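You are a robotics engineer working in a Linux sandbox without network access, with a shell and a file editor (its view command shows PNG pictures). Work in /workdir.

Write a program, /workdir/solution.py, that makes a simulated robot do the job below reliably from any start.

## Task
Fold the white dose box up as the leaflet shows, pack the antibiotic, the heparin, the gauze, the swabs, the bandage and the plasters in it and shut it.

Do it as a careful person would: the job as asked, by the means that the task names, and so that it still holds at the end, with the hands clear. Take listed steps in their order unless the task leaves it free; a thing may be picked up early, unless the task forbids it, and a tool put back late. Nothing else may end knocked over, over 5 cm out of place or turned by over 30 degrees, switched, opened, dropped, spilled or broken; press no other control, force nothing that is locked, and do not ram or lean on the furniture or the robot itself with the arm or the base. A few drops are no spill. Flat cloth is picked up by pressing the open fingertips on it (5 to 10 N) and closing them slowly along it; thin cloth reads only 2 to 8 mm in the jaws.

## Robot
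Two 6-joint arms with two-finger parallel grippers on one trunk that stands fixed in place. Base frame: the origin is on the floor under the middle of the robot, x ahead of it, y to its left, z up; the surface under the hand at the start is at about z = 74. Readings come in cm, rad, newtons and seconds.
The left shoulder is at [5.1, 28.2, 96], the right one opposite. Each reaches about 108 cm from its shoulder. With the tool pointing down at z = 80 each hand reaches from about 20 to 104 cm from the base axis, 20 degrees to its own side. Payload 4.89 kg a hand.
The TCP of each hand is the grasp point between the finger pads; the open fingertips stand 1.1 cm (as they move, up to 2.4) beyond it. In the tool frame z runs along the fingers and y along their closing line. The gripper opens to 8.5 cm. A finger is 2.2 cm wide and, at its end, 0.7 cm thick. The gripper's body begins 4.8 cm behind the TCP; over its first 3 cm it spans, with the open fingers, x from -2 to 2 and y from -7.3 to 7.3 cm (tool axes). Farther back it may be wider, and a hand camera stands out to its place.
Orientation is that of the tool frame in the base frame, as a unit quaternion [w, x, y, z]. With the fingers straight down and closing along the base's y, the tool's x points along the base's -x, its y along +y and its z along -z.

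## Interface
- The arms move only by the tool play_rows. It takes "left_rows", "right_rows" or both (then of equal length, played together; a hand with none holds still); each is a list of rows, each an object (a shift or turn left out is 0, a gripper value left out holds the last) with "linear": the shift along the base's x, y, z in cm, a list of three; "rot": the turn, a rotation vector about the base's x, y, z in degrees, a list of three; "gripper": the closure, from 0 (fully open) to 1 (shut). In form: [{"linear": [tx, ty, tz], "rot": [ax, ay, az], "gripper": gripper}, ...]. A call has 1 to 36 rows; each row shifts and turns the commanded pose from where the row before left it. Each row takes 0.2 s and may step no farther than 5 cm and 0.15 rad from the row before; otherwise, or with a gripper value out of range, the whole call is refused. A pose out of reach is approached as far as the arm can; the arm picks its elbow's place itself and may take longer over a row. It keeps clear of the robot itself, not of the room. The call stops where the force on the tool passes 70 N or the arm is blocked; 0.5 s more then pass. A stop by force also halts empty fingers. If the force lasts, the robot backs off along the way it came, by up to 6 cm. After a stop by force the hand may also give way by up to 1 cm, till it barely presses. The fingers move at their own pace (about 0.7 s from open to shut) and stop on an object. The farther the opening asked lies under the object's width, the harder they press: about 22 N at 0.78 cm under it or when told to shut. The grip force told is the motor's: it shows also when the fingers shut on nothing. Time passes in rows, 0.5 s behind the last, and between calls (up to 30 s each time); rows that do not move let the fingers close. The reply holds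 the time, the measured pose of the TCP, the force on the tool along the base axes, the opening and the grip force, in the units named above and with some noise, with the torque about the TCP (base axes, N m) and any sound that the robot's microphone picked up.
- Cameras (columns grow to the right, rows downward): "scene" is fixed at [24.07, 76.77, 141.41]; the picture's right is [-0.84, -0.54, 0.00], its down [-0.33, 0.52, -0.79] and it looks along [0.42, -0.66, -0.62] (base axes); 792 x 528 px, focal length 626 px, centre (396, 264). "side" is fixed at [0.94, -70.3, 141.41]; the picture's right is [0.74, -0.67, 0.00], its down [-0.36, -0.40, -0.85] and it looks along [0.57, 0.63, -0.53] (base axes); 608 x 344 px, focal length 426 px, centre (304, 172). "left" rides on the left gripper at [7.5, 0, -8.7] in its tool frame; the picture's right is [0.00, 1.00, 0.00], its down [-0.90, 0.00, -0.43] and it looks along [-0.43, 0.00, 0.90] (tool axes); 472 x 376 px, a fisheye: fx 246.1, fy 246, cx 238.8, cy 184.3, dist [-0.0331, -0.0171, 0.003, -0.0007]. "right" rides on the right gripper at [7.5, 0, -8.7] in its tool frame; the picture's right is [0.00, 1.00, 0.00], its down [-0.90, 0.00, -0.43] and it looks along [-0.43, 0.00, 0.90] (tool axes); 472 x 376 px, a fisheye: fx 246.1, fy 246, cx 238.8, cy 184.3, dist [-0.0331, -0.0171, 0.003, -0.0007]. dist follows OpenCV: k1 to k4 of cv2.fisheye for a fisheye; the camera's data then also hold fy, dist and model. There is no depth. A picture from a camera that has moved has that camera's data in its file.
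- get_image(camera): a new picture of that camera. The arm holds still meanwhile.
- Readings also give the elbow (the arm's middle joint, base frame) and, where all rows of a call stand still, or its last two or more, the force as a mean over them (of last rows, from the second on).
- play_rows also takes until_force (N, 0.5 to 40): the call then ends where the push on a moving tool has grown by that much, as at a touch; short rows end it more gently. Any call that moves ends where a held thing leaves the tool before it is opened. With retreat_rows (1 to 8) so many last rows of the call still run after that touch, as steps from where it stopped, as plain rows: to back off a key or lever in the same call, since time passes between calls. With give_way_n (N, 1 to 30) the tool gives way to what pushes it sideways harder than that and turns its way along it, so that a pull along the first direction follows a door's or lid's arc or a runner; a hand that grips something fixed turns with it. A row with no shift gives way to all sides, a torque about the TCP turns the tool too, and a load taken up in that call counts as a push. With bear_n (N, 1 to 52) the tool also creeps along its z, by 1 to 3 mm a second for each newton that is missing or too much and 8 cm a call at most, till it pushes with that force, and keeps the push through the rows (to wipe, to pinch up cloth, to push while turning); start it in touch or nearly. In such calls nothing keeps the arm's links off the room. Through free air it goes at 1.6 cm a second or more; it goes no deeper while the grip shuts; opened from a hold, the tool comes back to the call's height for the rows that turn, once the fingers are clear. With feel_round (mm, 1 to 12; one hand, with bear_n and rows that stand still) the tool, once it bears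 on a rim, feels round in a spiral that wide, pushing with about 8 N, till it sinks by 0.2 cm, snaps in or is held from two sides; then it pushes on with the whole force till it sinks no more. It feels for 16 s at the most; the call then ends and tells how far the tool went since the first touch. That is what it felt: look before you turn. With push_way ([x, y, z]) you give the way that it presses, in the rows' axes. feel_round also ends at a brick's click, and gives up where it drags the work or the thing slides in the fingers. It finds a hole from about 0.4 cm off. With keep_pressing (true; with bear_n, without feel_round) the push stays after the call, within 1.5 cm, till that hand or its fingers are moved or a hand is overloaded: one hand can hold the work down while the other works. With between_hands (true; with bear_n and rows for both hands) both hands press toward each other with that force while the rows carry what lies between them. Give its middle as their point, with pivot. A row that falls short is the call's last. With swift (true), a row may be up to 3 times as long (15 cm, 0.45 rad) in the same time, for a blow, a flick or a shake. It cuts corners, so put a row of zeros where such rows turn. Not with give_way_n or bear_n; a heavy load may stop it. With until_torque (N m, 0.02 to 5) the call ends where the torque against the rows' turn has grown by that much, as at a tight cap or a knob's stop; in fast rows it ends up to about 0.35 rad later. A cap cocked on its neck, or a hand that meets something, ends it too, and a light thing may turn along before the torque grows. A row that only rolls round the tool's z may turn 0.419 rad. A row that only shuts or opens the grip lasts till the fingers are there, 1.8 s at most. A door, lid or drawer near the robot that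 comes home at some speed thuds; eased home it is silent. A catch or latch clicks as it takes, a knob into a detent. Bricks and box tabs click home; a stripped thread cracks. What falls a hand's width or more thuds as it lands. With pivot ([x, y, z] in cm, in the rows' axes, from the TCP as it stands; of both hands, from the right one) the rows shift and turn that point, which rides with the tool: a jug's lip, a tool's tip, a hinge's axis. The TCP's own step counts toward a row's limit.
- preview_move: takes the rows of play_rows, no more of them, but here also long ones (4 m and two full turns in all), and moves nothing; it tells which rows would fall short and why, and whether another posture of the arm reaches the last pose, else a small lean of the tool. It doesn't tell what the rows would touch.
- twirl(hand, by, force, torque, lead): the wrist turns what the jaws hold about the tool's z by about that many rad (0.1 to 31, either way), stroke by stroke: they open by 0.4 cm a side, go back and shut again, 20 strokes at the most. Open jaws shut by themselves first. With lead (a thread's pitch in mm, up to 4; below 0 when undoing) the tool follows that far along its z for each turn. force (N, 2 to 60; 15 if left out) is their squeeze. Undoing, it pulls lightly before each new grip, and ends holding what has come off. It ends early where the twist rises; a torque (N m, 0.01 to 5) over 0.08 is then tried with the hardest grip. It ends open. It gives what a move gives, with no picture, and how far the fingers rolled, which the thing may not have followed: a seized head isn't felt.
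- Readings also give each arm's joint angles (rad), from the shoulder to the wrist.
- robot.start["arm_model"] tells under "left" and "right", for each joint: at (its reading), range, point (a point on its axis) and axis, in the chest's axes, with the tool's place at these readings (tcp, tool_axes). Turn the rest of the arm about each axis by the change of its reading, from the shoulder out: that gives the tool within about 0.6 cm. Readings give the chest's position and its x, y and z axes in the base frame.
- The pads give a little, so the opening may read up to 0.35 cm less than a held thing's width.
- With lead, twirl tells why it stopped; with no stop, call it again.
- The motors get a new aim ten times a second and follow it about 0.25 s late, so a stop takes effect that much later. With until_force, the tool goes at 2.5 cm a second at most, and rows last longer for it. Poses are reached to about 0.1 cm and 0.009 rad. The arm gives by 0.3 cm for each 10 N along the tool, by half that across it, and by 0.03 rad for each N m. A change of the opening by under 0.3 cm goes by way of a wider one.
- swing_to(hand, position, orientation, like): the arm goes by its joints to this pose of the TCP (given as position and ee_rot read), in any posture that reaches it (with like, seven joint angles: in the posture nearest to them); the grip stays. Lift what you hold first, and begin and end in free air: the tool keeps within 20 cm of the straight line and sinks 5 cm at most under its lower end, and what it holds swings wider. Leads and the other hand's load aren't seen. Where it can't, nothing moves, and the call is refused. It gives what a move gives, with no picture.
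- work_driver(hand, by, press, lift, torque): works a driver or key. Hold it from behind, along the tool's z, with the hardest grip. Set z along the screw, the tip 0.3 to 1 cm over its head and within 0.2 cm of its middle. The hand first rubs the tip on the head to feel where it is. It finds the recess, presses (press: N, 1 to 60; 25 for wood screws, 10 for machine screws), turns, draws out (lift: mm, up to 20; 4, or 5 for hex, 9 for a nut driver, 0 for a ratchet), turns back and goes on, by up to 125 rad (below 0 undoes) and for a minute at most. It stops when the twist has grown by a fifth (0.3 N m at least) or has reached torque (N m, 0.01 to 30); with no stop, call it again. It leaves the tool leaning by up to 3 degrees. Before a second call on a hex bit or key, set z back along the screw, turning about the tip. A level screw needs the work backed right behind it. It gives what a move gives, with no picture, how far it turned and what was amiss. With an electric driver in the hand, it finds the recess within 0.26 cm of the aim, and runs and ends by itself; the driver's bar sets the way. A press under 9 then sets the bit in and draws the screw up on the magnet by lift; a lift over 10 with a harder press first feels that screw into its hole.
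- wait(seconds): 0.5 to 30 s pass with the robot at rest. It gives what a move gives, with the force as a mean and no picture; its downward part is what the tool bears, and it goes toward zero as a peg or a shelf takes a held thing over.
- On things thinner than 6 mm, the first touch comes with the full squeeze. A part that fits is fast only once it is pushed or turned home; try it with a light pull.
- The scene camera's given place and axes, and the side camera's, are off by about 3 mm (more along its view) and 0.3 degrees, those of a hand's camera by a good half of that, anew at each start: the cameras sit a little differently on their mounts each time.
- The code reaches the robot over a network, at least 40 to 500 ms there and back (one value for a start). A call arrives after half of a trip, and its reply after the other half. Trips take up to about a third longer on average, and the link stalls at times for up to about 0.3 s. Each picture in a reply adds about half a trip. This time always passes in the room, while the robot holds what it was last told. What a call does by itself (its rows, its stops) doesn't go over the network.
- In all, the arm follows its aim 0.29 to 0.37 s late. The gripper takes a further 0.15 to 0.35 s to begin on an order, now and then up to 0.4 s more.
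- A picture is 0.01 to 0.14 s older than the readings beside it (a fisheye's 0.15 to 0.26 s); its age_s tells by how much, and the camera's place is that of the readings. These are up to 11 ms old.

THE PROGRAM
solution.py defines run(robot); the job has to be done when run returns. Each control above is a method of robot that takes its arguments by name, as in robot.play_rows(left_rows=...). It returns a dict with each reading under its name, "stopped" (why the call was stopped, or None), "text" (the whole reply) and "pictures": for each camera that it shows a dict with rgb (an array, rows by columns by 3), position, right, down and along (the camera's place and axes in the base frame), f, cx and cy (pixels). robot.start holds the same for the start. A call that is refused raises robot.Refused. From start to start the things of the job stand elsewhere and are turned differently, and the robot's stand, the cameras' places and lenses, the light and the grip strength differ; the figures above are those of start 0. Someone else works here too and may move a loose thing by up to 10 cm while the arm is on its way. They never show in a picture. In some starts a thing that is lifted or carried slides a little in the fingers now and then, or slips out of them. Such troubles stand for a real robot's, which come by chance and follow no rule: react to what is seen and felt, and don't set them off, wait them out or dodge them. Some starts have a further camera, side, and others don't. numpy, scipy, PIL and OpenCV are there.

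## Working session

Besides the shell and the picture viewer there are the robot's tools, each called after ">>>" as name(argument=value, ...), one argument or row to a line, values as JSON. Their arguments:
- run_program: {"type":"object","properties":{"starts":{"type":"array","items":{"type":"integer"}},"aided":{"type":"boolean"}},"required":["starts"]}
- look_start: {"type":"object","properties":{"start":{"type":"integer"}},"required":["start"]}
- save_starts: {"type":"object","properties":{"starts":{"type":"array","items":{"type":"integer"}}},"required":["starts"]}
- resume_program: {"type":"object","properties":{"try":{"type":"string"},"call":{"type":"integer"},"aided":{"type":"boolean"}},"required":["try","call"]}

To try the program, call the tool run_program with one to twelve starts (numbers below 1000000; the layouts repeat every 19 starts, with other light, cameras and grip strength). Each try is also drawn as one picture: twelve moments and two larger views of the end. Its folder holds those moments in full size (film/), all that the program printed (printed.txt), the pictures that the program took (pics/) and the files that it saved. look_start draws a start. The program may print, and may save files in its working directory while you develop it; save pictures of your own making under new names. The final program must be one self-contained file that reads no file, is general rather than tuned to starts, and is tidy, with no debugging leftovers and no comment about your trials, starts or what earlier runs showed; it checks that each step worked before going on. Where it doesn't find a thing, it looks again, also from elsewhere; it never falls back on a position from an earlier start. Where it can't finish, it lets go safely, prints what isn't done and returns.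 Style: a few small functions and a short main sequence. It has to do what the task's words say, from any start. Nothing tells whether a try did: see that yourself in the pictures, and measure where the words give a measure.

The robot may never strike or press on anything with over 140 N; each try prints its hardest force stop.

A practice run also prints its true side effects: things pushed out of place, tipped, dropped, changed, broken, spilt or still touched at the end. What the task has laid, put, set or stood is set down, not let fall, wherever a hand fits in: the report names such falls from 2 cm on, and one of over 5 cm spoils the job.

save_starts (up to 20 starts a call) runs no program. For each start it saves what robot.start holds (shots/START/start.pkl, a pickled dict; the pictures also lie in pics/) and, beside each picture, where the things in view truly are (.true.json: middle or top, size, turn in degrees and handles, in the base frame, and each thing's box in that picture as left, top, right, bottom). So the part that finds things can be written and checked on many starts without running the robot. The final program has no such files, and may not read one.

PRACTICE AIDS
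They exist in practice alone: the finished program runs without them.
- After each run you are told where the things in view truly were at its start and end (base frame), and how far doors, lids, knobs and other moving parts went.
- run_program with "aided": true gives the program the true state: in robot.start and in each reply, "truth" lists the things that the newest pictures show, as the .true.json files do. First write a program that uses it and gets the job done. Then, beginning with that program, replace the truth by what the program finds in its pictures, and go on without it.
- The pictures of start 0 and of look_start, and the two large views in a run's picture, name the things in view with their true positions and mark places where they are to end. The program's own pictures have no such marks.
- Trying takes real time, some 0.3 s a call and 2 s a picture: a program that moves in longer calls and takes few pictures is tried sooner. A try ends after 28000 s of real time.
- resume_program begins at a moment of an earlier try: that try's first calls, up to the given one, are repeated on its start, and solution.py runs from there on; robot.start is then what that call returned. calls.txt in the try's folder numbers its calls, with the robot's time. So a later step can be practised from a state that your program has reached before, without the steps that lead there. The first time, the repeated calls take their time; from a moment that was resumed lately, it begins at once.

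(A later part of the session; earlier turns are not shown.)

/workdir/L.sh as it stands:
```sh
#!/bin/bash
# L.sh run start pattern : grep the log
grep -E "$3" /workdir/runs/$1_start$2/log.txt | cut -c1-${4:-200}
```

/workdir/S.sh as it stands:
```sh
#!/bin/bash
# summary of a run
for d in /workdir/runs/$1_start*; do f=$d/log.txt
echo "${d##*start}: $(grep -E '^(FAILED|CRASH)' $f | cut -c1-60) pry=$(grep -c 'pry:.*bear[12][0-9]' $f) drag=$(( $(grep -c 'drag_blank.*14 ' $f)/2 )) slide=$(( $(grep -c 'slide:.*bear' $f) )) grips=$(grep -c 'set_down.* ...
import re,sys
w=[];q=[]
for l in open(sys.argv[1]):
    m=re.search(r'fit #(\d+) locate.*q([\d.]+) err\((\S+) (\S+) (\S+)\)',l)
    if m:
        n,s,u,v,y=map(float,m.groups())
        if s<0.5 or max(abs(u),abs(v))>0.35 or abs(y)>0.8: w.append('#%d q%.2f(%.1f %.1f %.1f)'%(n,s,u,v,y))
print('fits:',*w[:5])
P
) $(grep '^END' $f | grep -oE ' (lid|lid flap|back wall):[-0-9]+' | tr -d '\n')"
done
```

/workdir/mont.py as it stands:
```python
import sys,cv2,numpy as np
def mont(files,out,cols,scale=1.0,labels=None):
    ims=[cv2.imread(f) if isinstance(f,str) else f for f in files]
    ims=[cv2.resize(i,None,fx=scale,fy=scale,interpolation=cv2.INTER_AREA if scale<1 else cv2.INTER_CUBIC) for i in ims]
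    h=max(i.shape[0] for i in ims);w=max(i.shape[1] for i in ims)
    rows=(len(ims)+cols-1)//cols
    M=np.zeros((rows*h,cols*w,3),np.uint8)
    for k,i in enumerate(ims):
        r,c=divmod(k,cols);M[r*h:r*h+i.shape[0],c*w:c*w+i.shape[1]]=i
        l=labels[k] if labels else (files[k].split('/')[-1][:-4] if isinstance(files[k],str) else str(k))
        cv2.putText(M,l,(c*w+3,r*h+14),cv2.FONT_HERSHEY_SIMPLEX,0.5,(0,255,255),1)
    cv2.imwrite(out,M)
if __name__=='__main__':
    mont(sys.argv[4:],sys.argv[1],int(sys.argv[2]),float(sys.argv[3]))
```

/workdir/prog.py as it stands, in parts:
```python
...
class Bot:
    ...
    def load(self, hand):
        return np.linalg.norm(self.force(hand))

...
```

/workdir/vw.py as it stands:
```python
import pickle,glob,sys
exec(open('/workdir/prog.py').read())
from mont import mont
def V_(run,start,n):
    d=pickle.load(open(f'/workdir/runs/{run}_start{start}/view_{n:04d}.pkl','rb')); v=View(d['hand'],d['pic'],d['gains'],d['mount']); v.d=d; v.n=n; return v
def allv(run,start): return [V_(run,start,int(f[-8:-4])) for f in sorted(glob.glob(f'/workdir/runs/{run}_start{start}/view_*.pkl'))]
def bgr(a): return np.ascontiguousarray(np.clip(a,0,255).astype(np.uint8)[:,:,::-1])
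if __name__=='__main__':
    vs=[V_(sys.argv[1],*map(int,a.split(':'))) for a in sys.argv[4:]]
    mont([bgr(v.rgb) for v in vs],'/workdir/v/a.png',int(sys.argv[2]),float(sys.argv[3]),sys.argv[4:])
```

```bash
cd /workdir; ./S.sh 045; for s in 2 3 5; do echo "-- $s"; ./L.sh 045 $s " slide:" 140; done; echo; ./L.sh 045 4 "." 150 | sed -n '12,48p' | cut -d'|' -f1
```

```text
1: FAILED the lid does not stay shut pry=6 drag=1 slide=3 grips=6 tabs=5 reach= fits: #92 q0.49(0.1 0.0 -0.0) #368 q0.61(0.3 -1.3 -0.2)  lid flap:86 lid:94 back wall:88
2: FAILED the lid does not stay shut pry=7 drag=3 slide=0 grips=8 tabs=5 reach= fits: #103 q0.47(-0.1 0.1 0.1)  lid flap:78 lid:-1 back wall:32
3: FAILED the lid does not stay shut pry=7 drag=3 slide=2 grips=6 tabs=3 reach= fits: #98 q0.48(0.1 0.0 -0.2) #108 q0.48(-0.1 0.0 -0.1) #140 q0.32(-0.1 0.8 0.2) #140 q0.32(-0.1 0.8 0.2) #142 q0.48(0.1 0.1 -0.2)  back wall:90 lid flap:88 lid:92
4: FAILED not to be seen: antibiotic pry=0 drag=0 slide=1 grips=1 tabs=0 reach= fits:  lid flap:0 lid:0 back wall:-0
5: FAILED the lid does not stay shut pry=6 drag=3 slide=1 grips=8 tabs=4 reach= fits: #106 q0.49(0.0 -0.1 -0.2) #116 q0.48(-0.0 -0.1 -0.0) #382 q0.61(0.2 -1.4 -0.2) #388 q0.62(0.3 -1.4 -0.1) #411 q0.60(0.2 -1.6 -0.2)  lid flap:86 lid:94 back wall:88
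6: FAILED the lid does not stay shut pry=6 drag=3 slide=0 grips=7 tabs=4 reach= fits: #386 q0.62(0.2 -1.6 -0.0)  lid:94 lid flap:86 back wall:88
-- 2
-- 3
#25 31.9 slide:549 l(33.66 17.23 3.99) F(-0.2 0.8 0.3) o0.00 | err(-0.07 0.11 -0.1)  
#26 33.5 slide:550 l(33.49 16.97 2.51) F(-0.6 -0.8 2.4) o0.00 | err(-0.07 0.11 -0.1)  !! stopped in row 1 (left hand): F
#27 34.9 slide:551.bear8 l(33.48 16.96 2.49) F(-1.0 0.0 8.2) o0.00 | err(-0.07 0.11 -0.1)  
#28 37.8 slide:5548 l(23.50 21.35 1.31) F(-0.4 -0.6 -0.8) o0.00 | err(-0.07 0.11 -0.1)  
#29 38.9 slide:556.rise l(23.36 21.35 5.02) F(0.1 -0.3 -0.9) o0.00 | err(-0.07 0.11 -0.1)  
#30 40.5 slide:558 l(18.49 26.78 18.90) F(0.8 0.4 -0.4) o0.00 | err(-0.07 0.11 -0.1)  
#41 55.2 slide:549 l(30.06 18.44 3.57) F(0.9 0.1 0.4) o0.00 | err(-0.08 0.08 -0.2)  
#42 56.7 slide:550 l(30.17 18.34 2.53) F(0.2 0.2 0.9) o0.00 | err(-0.08 0.08 -0.2)  !! stopped in row 1 (left hand): F
#43 58.2 slide:551.bear8 l(30.16 18.34 2.51) F(-1.5 -0.1 8.0) o0.00 | err(-0.08 0.08 -0.2)  
#44 60.5 slide:5548 l(23.55 21.30 2.14) F(-0.5 0.1 0.5) o0.00 | err(-0.08 0.08 -0.2)  
#45 61.5 slide:556.rise l(23.63 21.51 5.01) F(-0.0 -0.4 0.4) o0.00 | err(-0.08 0.08 -0.2)  
#46 64.1 slide:558 l(18.40 26.82 19.18) F(0.8 -0.7 -0.8) o0.00 | err(-0.08 0.08 -0.2)  
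-- 5
#48 73.1 slide:549 l(24.81 9.18 3.96) F(0.0 -0.4 0.4) o0.00 | err(-0.02 -0.09 0.0)  
#49 74.7 slide:550 l(25.00 9.30 2.53) F(-0.4 1.0 1.0) o0.00 | err(-0.02 -0.09 0.0)  !! stopped in row 1 (left hand): F
#50 76.2 slide:551.bear8 l(24.99 9.29 2.51) F(-1.1 0.8 7.7) o0.00 | err(-0.02 -0.09 0.0)  
#51 78.4 slide:5548 l(25.04 15.69 2.49) F(-0.1 -2.7 6.9) o0.00 | err(-0.02 -0.09 0.0)  
#52 79.5 slide:556.rise l(25.05 15.86 4.57) F(0.1 -0.3 -0.5) o0.00 | err(-0.02 -0.09 0.0)  
#53 81.2 slide:558 l(19.00 20.67 18.63) F(0.0 0.3 -0.6) o0.00 | err(-0.02 -0.09 0.0)  

#22 27.0 sight_pack:470 r(4.05 -47.50 21.99) F(1.2 0.7 0.4) o0.00 
#23 29.3 sight_pack:473.look r(7.49 -54.15 20.95) F(-0.8 -0.2 0.2) o0.00 
   pack #24 swabs (66.9 -32.9 54) err(0.03 0.00 0)
#25 34.2 pick:492 r(4.18 -47.56 3.28) F(0.3 0.1 0.3) o6.61 
#26 36.3 pick:493 r(4.07 -47.65 0.07) F(-0.8 -0.5 -0.3) o6.61 
#27 38.3 pick:494 r(4.09 -47.57 0.17) F(0.3 -0.1 0.6) o4.72 
#28 39.7 pick:495 r(3.96 -47.67 3.47) F(-0.2 -0.4 -1.3) o4.72 
#29 41.2 set_down:514 r(2.68 -56.67 3.21) F(0.2 0.3 -0.7) o4.72 
#30 44.0 set_down:515 r(2.60 -56.54 0.16) F(0.2 0.7 1.2) o4.72 
#31 45.6 release:508 r(2.60 -56.54 0.16) F(-0.2 0.3 0.4) o5.86 
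#32 47.7 release:509.rise r(2.52 -56.60 19.01) F(-0.2 0.1 0.6) o5.86 
#33 49.6 sight_pack:470 l(3.94 24.37 22.08) F(0.1 0.7 -0.6) o0.01 
#34 51.9 sight_pack:473.look l(13.64 33.15 20.84) F(-0.6 -0.2 -0.4) o0.01 
   pack #35 antibiotic (94.5 38.4 -23) err(0.23 0.01 -0)
#36 55.6 slide:549 l(20.65 26.88 4.07) F(-0.1 0.1 0.0) o0.01 
#37 57.3 slide:550 l(20.63 26.90 2.71) F(1.2 -0.5 0.8) o0.01 
#38 59.0 slide:551.bear8 l(20.62 26.89 2.70) F(-0.5 -1.0 8.7) o0.01 
#39 67.0 slide:5548 l(-2.09 54.39 2.71) F(1.7 -1.8 8.5) o0.01 
#40 69.3 slide:5548 l(-6.66 59.88 1.46) F(-0.5 0.6 -0.2) o0.01 
#41 70.5 slide:556.rise l(-6.56 59.82 5.02) F(-0.5 0.8 0.5) o0.01 
#42 72.4 slide:558 l(-13.92 62.60 19.05) F(-0.6 0.3 -0.7) o0.01 
#43 73.7 survey:446.rise l(-13.85 62.57 21.00) F(0.4 0.6 -0.2) o0.01 
#44 74.9 survey:446.rise r(2.52 -56.55 21.07) F(-0.1 -0.8 -0.9) o5.86 
#45 79.4 survey:448.look l(-12.08 3.22 31.92) F(0.7 -0.6 -0.2) o0.01 r(-5.30 -36.18 31.87) F(0.1 0.6 0.1) o0.00 
#48 82.5 survey:448.look l(0.26 27.64 31.79) F(0.4 -0.3 -0.6) o0.01 r(14.05 -55.19 31.88) F(0.3 1.2 0.4) o0.00 
   fit #50 find_blank:670 (70.7 14.7 -9.4) q1.00 err(0.05 -0.05 -0.0) 
   pack #50 antibiotic None None
#51 86.2 survey:448.look l(-25.42 19.97 31.93) F(0.3 -0.6 -0.1) o0.01 r(-12.74 -56.07 31.82) F(0.2 -0.2 -1.2) o0.00 
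#54 89.9 survey:448.look l(6.24 40.14 32.08) F(-0.7 -0.1 -0.3) o0.01 r(23.60 -65.13 31.86) F(-0.5 -0.4 0.5) o0.00 
   pack #56 antibiotic None None
#57 93.6 survey:448.look l(0.94 7.98 31.87) F(0.8 -0.2 -0.3) o0.01 r(8.42 -36.43 31.92) F(0.2 -0.1 0.3) o0.00 
#60 97.2 survey:448.look l(-14.20 39.47 31.84) F(0.8 -0.7 -0.2) o0.01 r(4.27 -71.00 31.88) F(-0.2 -0.3 -0.2) o0.00 
   pack #62 antibiotic None None
#63 100.5 survey:448.look l(-21.39 37.14 31.87) F(0.3 -0.1 -0.7) o0.01 r(-3.38 -71.05 31.96) F(-0.1 -0.2 0.7) o0.00 
#66 103.8 survey:448.look l(7.33 25.14 31.73) F(-0.1 0.2 0.4) o0.01 r(20.00 -50.41 31.87) F(-0.7 -0.9 -0.7) o0.00 
   pack #68 antibiotic None None
FAILED not to be seen: antibiotic
```

```bash
cd /workdir && cat runs/045_start2/printed.txt | head; python3 - <<'E'
import re,pickle,glob
import numpy as np
for s,name in ((2,'plasters'),(3,'gauze')):
    print('--',s)
    last=None
    for f in sorted(glob.glob(f'runs/045_start{s}/view_*.pkl')):
        d=pickle.load(open(f,'rb')); t=d['truth'].get(name)
        if t:
            k={a:b for a,b in t.items() if a not in('box','name','boxes')}
            key=str((t['centre'],t.get('yaw'),sorted(k)))
            if key!=last: print(f[-8:-4],d['caller'][-3:],k if last is None or sorted(k)!=lk else t['centre'])
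            last=key; lk=sorted(k)
E
./L.sh 045 2 "pack #|pick:49[45]|set_down:515" 110 | cut -d'|' -f1 | head -34
```

```text
Stopped: the lid does not stay shut. Not done: shut the lid.
-- 2
0002 ['find_blank', 'survey', 'look'] {'centre': [90.5, -37.1, 74.9], 'size': [7.5, 4.5, 1.8], 'yaw': 123.0, 'tilt': 0, 'foot_top_z': [74.0, 75.8]}
0351 ['pack_box', 'locate', 'look'] [63.7, -0.7, 75.2]
-- 3
0002 ['find_blank', 'survey', 'look'] {'centre': [98.7, 27.5, 75.0], 'size': [8.0, 4.2, 2.0], 'yaw': -80.0, 'tilt': 0, 'foot_top_z': [74.0, 76.0]}
0033 ['find_blank', 'survey', 'look'] [95.1, 27.8, 75.0]
0049 ['find_blank', 'survey', 'look'] [91.9, 28.1, 75.0]
0296 ['pack_box', 'locate', 'look'] [64.7, 7.5, 75.3]
0313 ['pack_box', 'locate', 'look'] [64.7, 7.6, 75.3]
0359 ['hold_front', 'locate', 'look'] [64.8, 7.6, 75.3]
0370 ['hold_front', 'locate', 'look'] [64.8, 7.7, 75.3]
0393 ['is_shut', 'locate', 'look'] [64.9, 7.7, 75.3]
   pack #24 swabs (71.4 -39.5 5) err(0.05 0.04 -0)
#27 32.6 pick:494 r(15.14 -40.19 0.20) F(-0.3 0.1 -0.3) o4.70 
#28 34.0 pick:495 r(15.06 -40.18 3.43) F(0.3 -0.8 -0.3) o4.70 
#30 38.0 set_down:515 r(20.53 -46.29 0.23) F(0.6 -0.1 0.5) o4.70 
   pack #82 antibiotic (64.8 32.0 -72) err(-0.08 -0.05 -1)
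#85 122.4 pick:494 l(-3.77 30.05 0.09) F(0.3 -0.5 -0.8) o3.51 
#86 123.7 pick:495 l(-3.82 30.20 3.53) F(0.1 -0.1 -0.8) o3.51 
#88 127.3 set_down:515 l(-5.05 31.69 0.12) F(-0.5 0.5 0.7) o3.51 
   pack #257 antibiotic (63.4 33.6 -72) err(-0.08 -0.02 0)
#260 520.4 pick:494 l(-6.81 31.05 0.17) F(0.2 0.0 0.9) o3.52 
#261 521.7 pick:495 l(-6.92 30.99 3.50) F(-0.1 0.5 -0.5) o3.52 
#265 529.5 set_down:515 l(1.07 4.10 0.50) F(0.7 -0.8 0.3) o3.52 
   pack #270 antibiotic (70.5 6.6 88) err(0.11 0.28 -0)
   pack #273 heparin (79.2 34.7 11) err(-0.04 -0.03 1)
#276 548.8 pick:494 l(8.63 32.74 0.12) F(0.1 -0.1 0.6) o3.12 
#277 550.1 pick:495 l(8.65 32.89 3.46) F(0.0 -0.3 -0.6) o3.12 
#281 558.6 set_down:515 l(0.93 -4.15 0.41) F(-0.3 -0.5 0.5) o3.12 
   pack #286 heparin (70.0 -2.1 88) err(0.03 -0.13 -0)
   pack #289 gauze (83.3 26.5 -27) err(-0.01 0.02 -1)
#292 578.6 pick:494 l(13.15 24.87 0.29) F(-0.6 0.3 0.8) o3.94 
#293 579.9 pick:495 l(13.05 24.88 3.53) F(-0.4 -0.1 -0.6) o3.94 
#297 587.5 set_down:515 l(-5.47 3.18 0.61) F(0.4 0.0 0.8) o3.94 
   pack #302 gauze (63.8 5.8 -2) err(-0.08 0.15 1)
   pack #306 swabs (74.4 -47.0 5) err(0.04 -0.00 1)
#309 607.2 pick:494 r(7.14 -49.08 0.17) F(-0.1 -0.5 0.9) o4.66 
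#310 608.5 pick:495 r(7.13 -49.10 3.40) F(-0.0 0.4 -0.7) o4.66 
#314 619.4 set_down:515 r(6.48 3.54 0.46) F(0.6 0.4 1.3) o4.66 
   pack #319 swabs (76.1 6.1 -2) err(0.17 0.18 0)
   pack #322 bandage (71.1 -56.7 -53) err(0.03 0.04 -0)
#325 637.4 pick:494 r(3.33 -59.26 0.19) F(1.0 -0.1 2.3) o3.84 
#326 638.7 pick:495 r(3.15 -59.16 3.43) F(-0.0 0.2 0.7) o3.84 
#330 649.6 set_down:515 r(6.49 -3.69 0.47) F(-0.1 0.7 1.1) o3.84 
   pack #335 bandage (76.1 -1.3 0) err(0.31 -0.14 1)
   pack #338 plasters (90.6 -37.1 -56) err(0.11 0.01 1)
```

```bash
cd /workdir && sed -n '/pack #338/,+16p' runs/045_start2/log.txt | cut -d'|' -f1 | cut -c1-100; echo; grep -n "pack #.* gauze" runs/045_start3/log.txt; n=$(grep -n "pack #.* gauze" runs/045_start3/log.txt | sed -n 3p | cut -d: -f1); sed -n "$n,+10p" runs/045_start3/log.txt | cut -d'|' -f1 | cut -c1-100; tail -3 runs/045_start2/calls.txt; ls runs/045_start2/pics | head -3; for s in 1 2 3 5 6; do ./L.sh 045 $s "pick:495" | grep -o " o[0-9.]*" | tr -d '\n'; echo; done
```

```text
   pack #338 plasters (90.6 -37.1 -56) err(0.11 0.01 1)
#339 662.8 pick:492 r(22.63 -39.32 3.53) F(-0.5 -0.5 0.0) o6.34 
#340 664.8 pick:493 r(22.09 -39.21 0.02) F(0.2 0.2 0.3) o6.34 
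#341 666.8 pick:494 r(22.28 -39.12 0.22) F(-0.5 -0.4 1.9) o3.90 
#342 668.1 pick:495 r(22.42 -39.23 3.43) F(-0.2 -0.7 0.0) o3.90 
#343 670.6 put_in:976 r(7.01 -39.61 20.61) F(0.6 -0.4 0.4) o3.90 
#344 674.0 put_in:979 r(-5.67 -3.78 21.42) F(-0.4 0.2 -0.4) o3.90 
#345 675.7 set_down:514 r(-5.50 -3.78 3.49) F(0.6 1.1 -0.5) o3.90 
#346 678.2 set_down:515 r(-5.65 -3.56 0.52) F(1.1 0.1 0.1) o3.90 
#347 680.3 release:508 r(-5.65 -3.56 0.53) F(0.2 -0.4 0.0) o5.00 
#348 682.0 release:509.rise r(-5.45 -3.48 19.07) F(-0.2 -0.1 -0.2) o5.00 
#349 683.1 pack_box:998.rise r(-5.58 -3.54 22.00) F(0.1 0.4 -0.1) o5.00 
#350 684.9 locate:422.look r(2.47 -0.02 22.80) F(-0.2 0.3 0.5) o0.00 
   fit #351 locate:423 (69.4 2.7 -1.4) q0.86 err(-0.02 0.08 0.1) wt78 ls91 iw101 fw90 lfe90 lbe88 rs
   pack #351 plasters (63.7 -0.8 0) err(-0.04 -0.11 1)
== shut the lid #351 
#352 688.3 park:415 r(-3.92 -48.02 24.12) F(-0.8 0.4 0.1) o0.00 

14:   pack #24 gauze (98.8 27.5 -80) err(0.07 0.05 0)
27:   pack #40 gauze (95.2 27.8 -80) err(0.15 0.05 0)
268:   pack #283 gauze (92.0 28.2 -79) err(0.14 0.10 -0)
282:   pack #296 gauze (64.8 7.7 0) err(0.12 0.21 -1)
   pack #283 gauze (92.0 28.2 -79) err(0.14 0.10 -0)
#284 569.8 pick:492 l(22.24 23.09 3.02) F(-0.4 -0.1 -0.4) o6.06 
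#285 571.6 pick:493 l(22.27 23.39 0.15) F(1.0 0.2 0.4) o6.06 
#286 573.3 pick:494 l(22.24 23.49 0.24) F(-0.6 -0.7 2.7) o3.81 
#287 574.6 pick:495 l(22.27 23.58 3.52) F(-0.1 0.1 -0.4) o3.81 
#288 576.9 put_in:976 l(6.35 23.59 7.64) F(-0.7 -0.3 0.0) o3.81 
#289 580.0 put_in:979 l(-5.59 3.46 7.63) F(0.5 0.5 -0.6) o3.81 
#290 581.0 set_down:514 l(-5.64 3.35 3.40) F(-0.1 0.1 -0.3) o3.81 
#291 583.6 set_down:515 l(-5.56 3.21 0.56) F(0.2 0.3 0.1) o3.81 
#292 585.1 release:508 l(-5.56 3.20 0.57) F(-0.7 -0.6 0.5) o4.97 
#293 586.8 release:509.rise l(-5.31 3.08 18.82) F(0.4 -0.4 -0.9) o4.97 
384 760.4 s play_rows
385 763.5 s play_rows
386 764.6 s play_rows
000_left.json
000_left.png
000_right.json
 o3.52 o3.13 o4.03 o4.69 o3.63 o4.28
 o4.70 o3.51 o3.52 o3.12 o3.94 o4.66 o3.84 o3.90
 o3.56 o3.10 o3.81 o4.69 o3.80 o4.35
 o3.57 o3.93 o3.56 o3.15 o4.13 o4.73 o0.03 o3.91 o4.41
 o4.72 o3.53 o3.17 o4.13 o4.72 o3.95 o4.45
```

```bash
cd /workdir
n=$(grep -n "pick:495.* o0.03" runs/045_start5/log.txt | cut -d: -f1); sed -n "$((n-5)),+12p" runs/045_start5/log.txt | sed 's/|.*!!/!!/' | cut -d'|' -f1 | cut -c1-220; echo; sed -n '/== shut/,$p' runs/045_start2/log.txt | sed -n '5,11p' | cut -c1-260|sed 's/wt[78][0-9] //;s/iw[0-9]* //;s/fw90 //;s/[lr]fe90 //g'; echo;  sed -n '/== shut/,$p' runs/045_start6/log.txt | sed -n '7,30p' | cut -c1-200 |sed 's/wt[78][0-9] //;s/iw[0-9]* //;s/fw90 //;s/[lr]fe90 //g;s/o0.0. | err([^)]*)//;s/[lr]lw.. //g'
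```

```text
#312 630.7 sight_pack:473.look r(-10.45 -53.65 20.77) F(-0.1 0.0 -0.4) o0.00 
   pack #313 bandage (51.5 -46.0 8) err(0.02 0.03 0)
#314 634.4 pick:492 r(-12.92 -46.41 3.21) F(1.7 0.1 0.7) o5.84 
#315 636.4 pick:493 r(-12.76 -46.10 0.14) F(-0.3 -0.2 0.2) o5.84 
#316 638.1 pick:494 r(-12.68 -46.19 0.17) F(-0.2 -0.3 -0.2) o0.03 
#317 639.5 pick:495 r(-12.73 -46.18 3.46) F(-0.2 -0.4 0.4) o0.03 
#318 641.4 pick:498 r(-12.70 -46.10 0.48) F(-0.9 0.4 -0.2) o0.03 
#319 643.1 release:508 r(-12.71 -46.12 0.47) F(0.6 -0.1 -0.2) o5.83 
#320 645.1 release:509.rise r(-12.60 -46.16 19.17) F(-0.2 -0.1 0.3) o5.83 
#321 646.2 sight_pack:469.rise r(-12.54 -46.17 20.91) F(0.6 -0.2 -0.4) o5.83 
#322 648.1 sight_pack:470 r(-12.76 -46.21 21.97) F(-1.5 0.6 -0.3) o5.83 
#323 650.3 sight_pack:473.look r(-10.35 -53.29 21.01) F(0.6 -0.5 0.4) o0.00 
   pack #324 bandage (58.4 -48.3 9) err(0.15 -0.10 -0)

#355 695.0 hold_front:939 l(3.89 9.52 6.72) F(-0.2 0.5 -0.2) o0.00 | err(-0.06 0.13 0.2) ls91 rs90 lbe88 
#356 697.3 hold_front:940.hold_down18 l(3.90 9.45 5.58) F(-4.4 1.4 18.4) o0.00 | err(-0.06 0.13 0.4) ls91 rs90 lbe88 
#357 700.0 swing_lid:1020 r(-0.11 -36.62 4.14) F(-0.3 0.7 -0.3) o0.00 | err(-0.16 0.12 0.2) lf78 ls91 lid-1 
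#358 702.9 swing_lid:1024 r(0.14 -22.18 13.91) F(-1.0 -2.8 3.0) o0.00 | err(-0.16 0.12 0.2) lf78 lid2 llw99 rlw89 
#359 705.2 swing_lid:1025 r(0.25 -36.16 16.97) F(0.2 0.2 0.2) o0.00 | err(-0.16 0.12 0.2) lf78 ls91 rs90 
#360 706.9 park:414.rise l(4.00 9.75 20.99) F(0.1 -0.3 -0.3) o0.00 | err(-0.16 0.12 0.2) lf78 llw99 rlw89 
#361 708.0 park:414.rise l(4.01 9.63 22.07) F(-0.3 -0.1 -0.1) o0.00 | err(-0.16 0.12 0.2) lf78 llw99 rlw89 

#326 632.8 swing_lid:1020 r(-0.02 -36.84 4.41) F(-0.6 0.6 -0.6)  lf77 ls91 lid-1 
#327 635.6 swing_lid:1024 r(-0.05 -22.22 13.86) F(0.3 -3.9 3.7)  lf77 lid2 
#328 637.9 swing_lid:1025 r(-0.05 -36.28 16.92) F(0.3 0.3 0.6)  lf77 ls91 rs89 
#329 639.5 park:414.rise l(4.11 9.45 21.08) F(-0.3 -0.3 -0.1)  lf77 
#330 642.6 park:415 l(-3.91 31.97 23.98) F(-0.3 0.2 0.2)  lf77 bw31 
#331 643.6 park:414.rise r(0.12 -36.28 22.18) F(0.4 0.4 0.4)  lf77 
#332 645.9 park:415 r(-4.14 -47.98 23.81) F(0.1 -0.2 1.0)  lf77 
#333 648.5 locate:422.look l(2.34 2.00 18.94) F(0.5 -0.4 -0.1)  ls91 lf77 lbe88 
   fit #334 locate:423 (68.4 9.3 0.4) q0.78 err(-0.28 -0.02 0.3) ls91 lf77 lbe88
#335 652.5 hold_front:939 l(4.11 9.55 6.31) F(0.6 -0.2 0.6)  ls91 rs89 lbe88 
#336 654.7 hold_front:940.hold_down18 l(4.14 9.53 5.57) F(-4.4 0.6 17.8)  ls91 rs89 lbe88 
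#337 657.3 swing_lid:1020 r(-0.28 -36.58 4.35) F(-0.3 0.0 0.4)  lf77 ls91 
#338 660.2 swing_lid:1024 r(0.18 -22.20 13.80) F(-0.8 -1.1 2.1)  lf77 lid2 
#339 662.4 swing_lid:1024 r(0.13 -9.80 16.94) F(0.2 -0.5 0.3)  lid6 lf77 
#340 664.3 swing_lid:1024 r(0.09 -3.51 15.16) F(0.9 -1.9 0.8)  lid33 lf77 
#341 665.3 swing_lid:1024 r(0.07 -2.15 14.37) F(-0.2 -1.2 0.6)  lid40 lf77 
#342 666.3 swing_lid:1024 r(-0.05 -0.94 13.55) F(-0.2 -0.2 0.8)  lid47 lf77 
#343 667.4 swing_lid:1024 r(-0.11 0.48 12.40) F(-0.8 -1.0 0.8)  lid56 lf77 
#344 668.4 swing_lid:1024 r(0.04 1.43 11.40) F(0.9 -3.1 4.4)  lid62 lf81 
#345 669.5 swing_lid:1024 r(-0.03 2.27 9.88) F(0.8 -2.8 2.2)  lid70 lf96 
#346 670.5 swing_lid:1024 r(-0.04 2.59 8.62) F(0.2 -0.4 -0.7)  lid76 lf101 
#347 671.5 swing_lid:1024 r(0.11 2.73 7.43) F(1.1 -2.7 4.1)  lid82 lf102 
#348 673.2 park:414.rise l(4.01 9.76 21.13) F(0.4 -0.9 -0.5)  lid83 lf95 bw90 
#349 676.2 park:415 l(-3.86 31.78 24.03) F(0.4 1.2 -0.2)  lid83 lf95 bw90 
```

```bash
cd /workdir && ls runs/045_start6/view_03[89]* runs/045_start3/view_039* runs/045_start1/view_03[67]*; python3 vw.py 045 4 0.7 6:386 6:388 3:393 3:395 3:140 3:142 5:106 5:116; ./L.sh 045 3 "^#1(2[0-9]|3[0-9]|4[0-6]) " 175 | tail -22 | sed 's/o0.0. //'
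```

```text
runs/045_start1/view_0368.pkl
runs/045_start1/view_0370.pkl
runs/045_start3/view_0393.pkl
runs/045_start3/view_0395.pkl
runs/045_start6/view_0386.pkl
runs/045_start6/view_0388.pkl
#121 196.5 locate:422.look l(2.31 3.86 19.21) F(0.6 0.8 -0.2) | err(-0.38 0.03 0.0) rs80 ls83 lbe-6 
#123 202.9 fold_ear:791 l(-11.07 6.64 2.69) F(0.1 0.9 -0.4) o5.01 | err(0.00 0.03 -0.1) rfe140 rs80 ls83 lbe-6 
#124 205.8 fold_ear:792 l(-10.21 5.56 3.10) F(-0.9 0.2 0.3) o1.78 | err(0.00 0.03 -0.1) rfe163 rs94 ls83 lbe-6 
#125 208.0 fold_ear:794 l(-10.24 5.39 11.09) F(0.0 0.1 0.2) o1.88 | err(-0.10 0.03 -0.1) rfe88 rs80 ls83 lbe-6 
#126 213.3 fold_ear:791 l(10.80 6.66 3.06) F(-0.3 0.4 0.3) o4.99 | err(-0.10 0.03 -0.3) lfe138 ls82 rs80 lbe-6 
#127 216.2 fold_ear:792 l(10.54 5.46 2.94) F(1.3 0.2 -0.2) o1.49 | err(-0.10 0.03 -0.4) lfe166 ls91 rs80 lbe-6 
#128 217.8 fold_ear:794 l(10.36 5.65 11.12) F(-0.1 0.8 -0.5) o1.92 | err(-0.10 0.03 -0.3) lfe91 ls83 rs80 lbe-6 rfe88 
#129 221.3 locate:422.look l(2.43 3.82 18.82) F(-1.1 -0.3 0.2) | err(-0.10 0.03 -0.2) rs80 ls83 lbe-6 rfe88 lfe91 
#131 225.1 pry:740 l(-0.44 22.67 0.33) F(0.0 1.0 -0.4) | err(-0.00 0.03 -0.3) rs80 ls83 lbe-6 
#132 226.8 pry:741.bear5 l(-0.46 22.63 0.02) F(-3.4 -0.9 6.1) | err(-0.00 0.03 -0.3) rs80 ls83 lbe-6 
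#133 229.3 pry:745.bear16 l(-0.37 21.75 0.03) F(-2.9 14.2 4.9) | err(-0.00 0.03 -0.2) rs80 ls83 lbe-6 
#134 234.0 pry:747 l(-0.38 19.40 4.48) F(3.8 9.4 6.8) | err(-0.09 0.24 -0.2) iw36 wt20 rs80 rfe88 ls83 
#135 235.8 curl_inner_wall:827 l(-0.11 22.20 1.19) F(-1.2 0.1 -0.1) | err(-0.09 0.24 -0.2) iw14 wt6 rs80 ls83 lbe-6 
#136 239.7 curl_inner_wall:828 l(0.02 15.22 3.57) F(-0.1 0.0 -0.9) | err(-0.09 0.24 -0.2) wt6 iw14 lfe91 rfe88 rs80 
#137 242.2 curl_inner_wall:830 l(0.07 20.16 7.93) F(-0.8 0.1 -0.6) | err(-0.09 0.24 -0.2) iw14 wt6 rs80 ls83 lbe-6 
#138 243.3 locate:420.rise l(0.04 20.25 12.14) F(0.2 0.4 0.0) | err(-0.09 0.24 -0.2) rs80 ls83 lbe-6 iw14 wt6 
#139 245.9 locate:422.look l(2.27 3.84 18.65) F(-0.2 0.1 -0.3) | err(-0.10 0.24 0.0) rs80 ls83 lbe-6 rfe88 lfe91 
#141 248.2 locate:422.look l(4.01 -0.74 22.99) F(-0.9 0.1 0.4) | err(-0.10 0.24 0.0) rs80 ls83 lbe-6 rfe88 lfe91 
#143 251.2 pry:740 l(-0.64 22.62 0.67) F(0.0 0.3 -0.1) | err(0.14 0.14 -0.4) iw14 wt6 rs80 ls83 lbe-6 
#144 252.9 pry:741.bear5 l(-0.61 22.63 0.03) F(-2.7 2.3 8.0) | err(0.14 0.14 -0.4) iw14 wt6 rs80 ls83 lbe-6 
#145 255.3 pry:745.bear17 l(-0.49 21.44 0.02) F(-0.3 14.2 7.4) | err(0.14 0.14 -0.4) iw14 wt6 rs80 ls83 lbe-6 
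#146 260.0 pry:747 l(-0.68 18.79 4.03) F(-1.2 3.7 0.3) | err(0.14 0.14 -0.4) iw32 wt18 fw14 rfe88 rs80 ls83 
```

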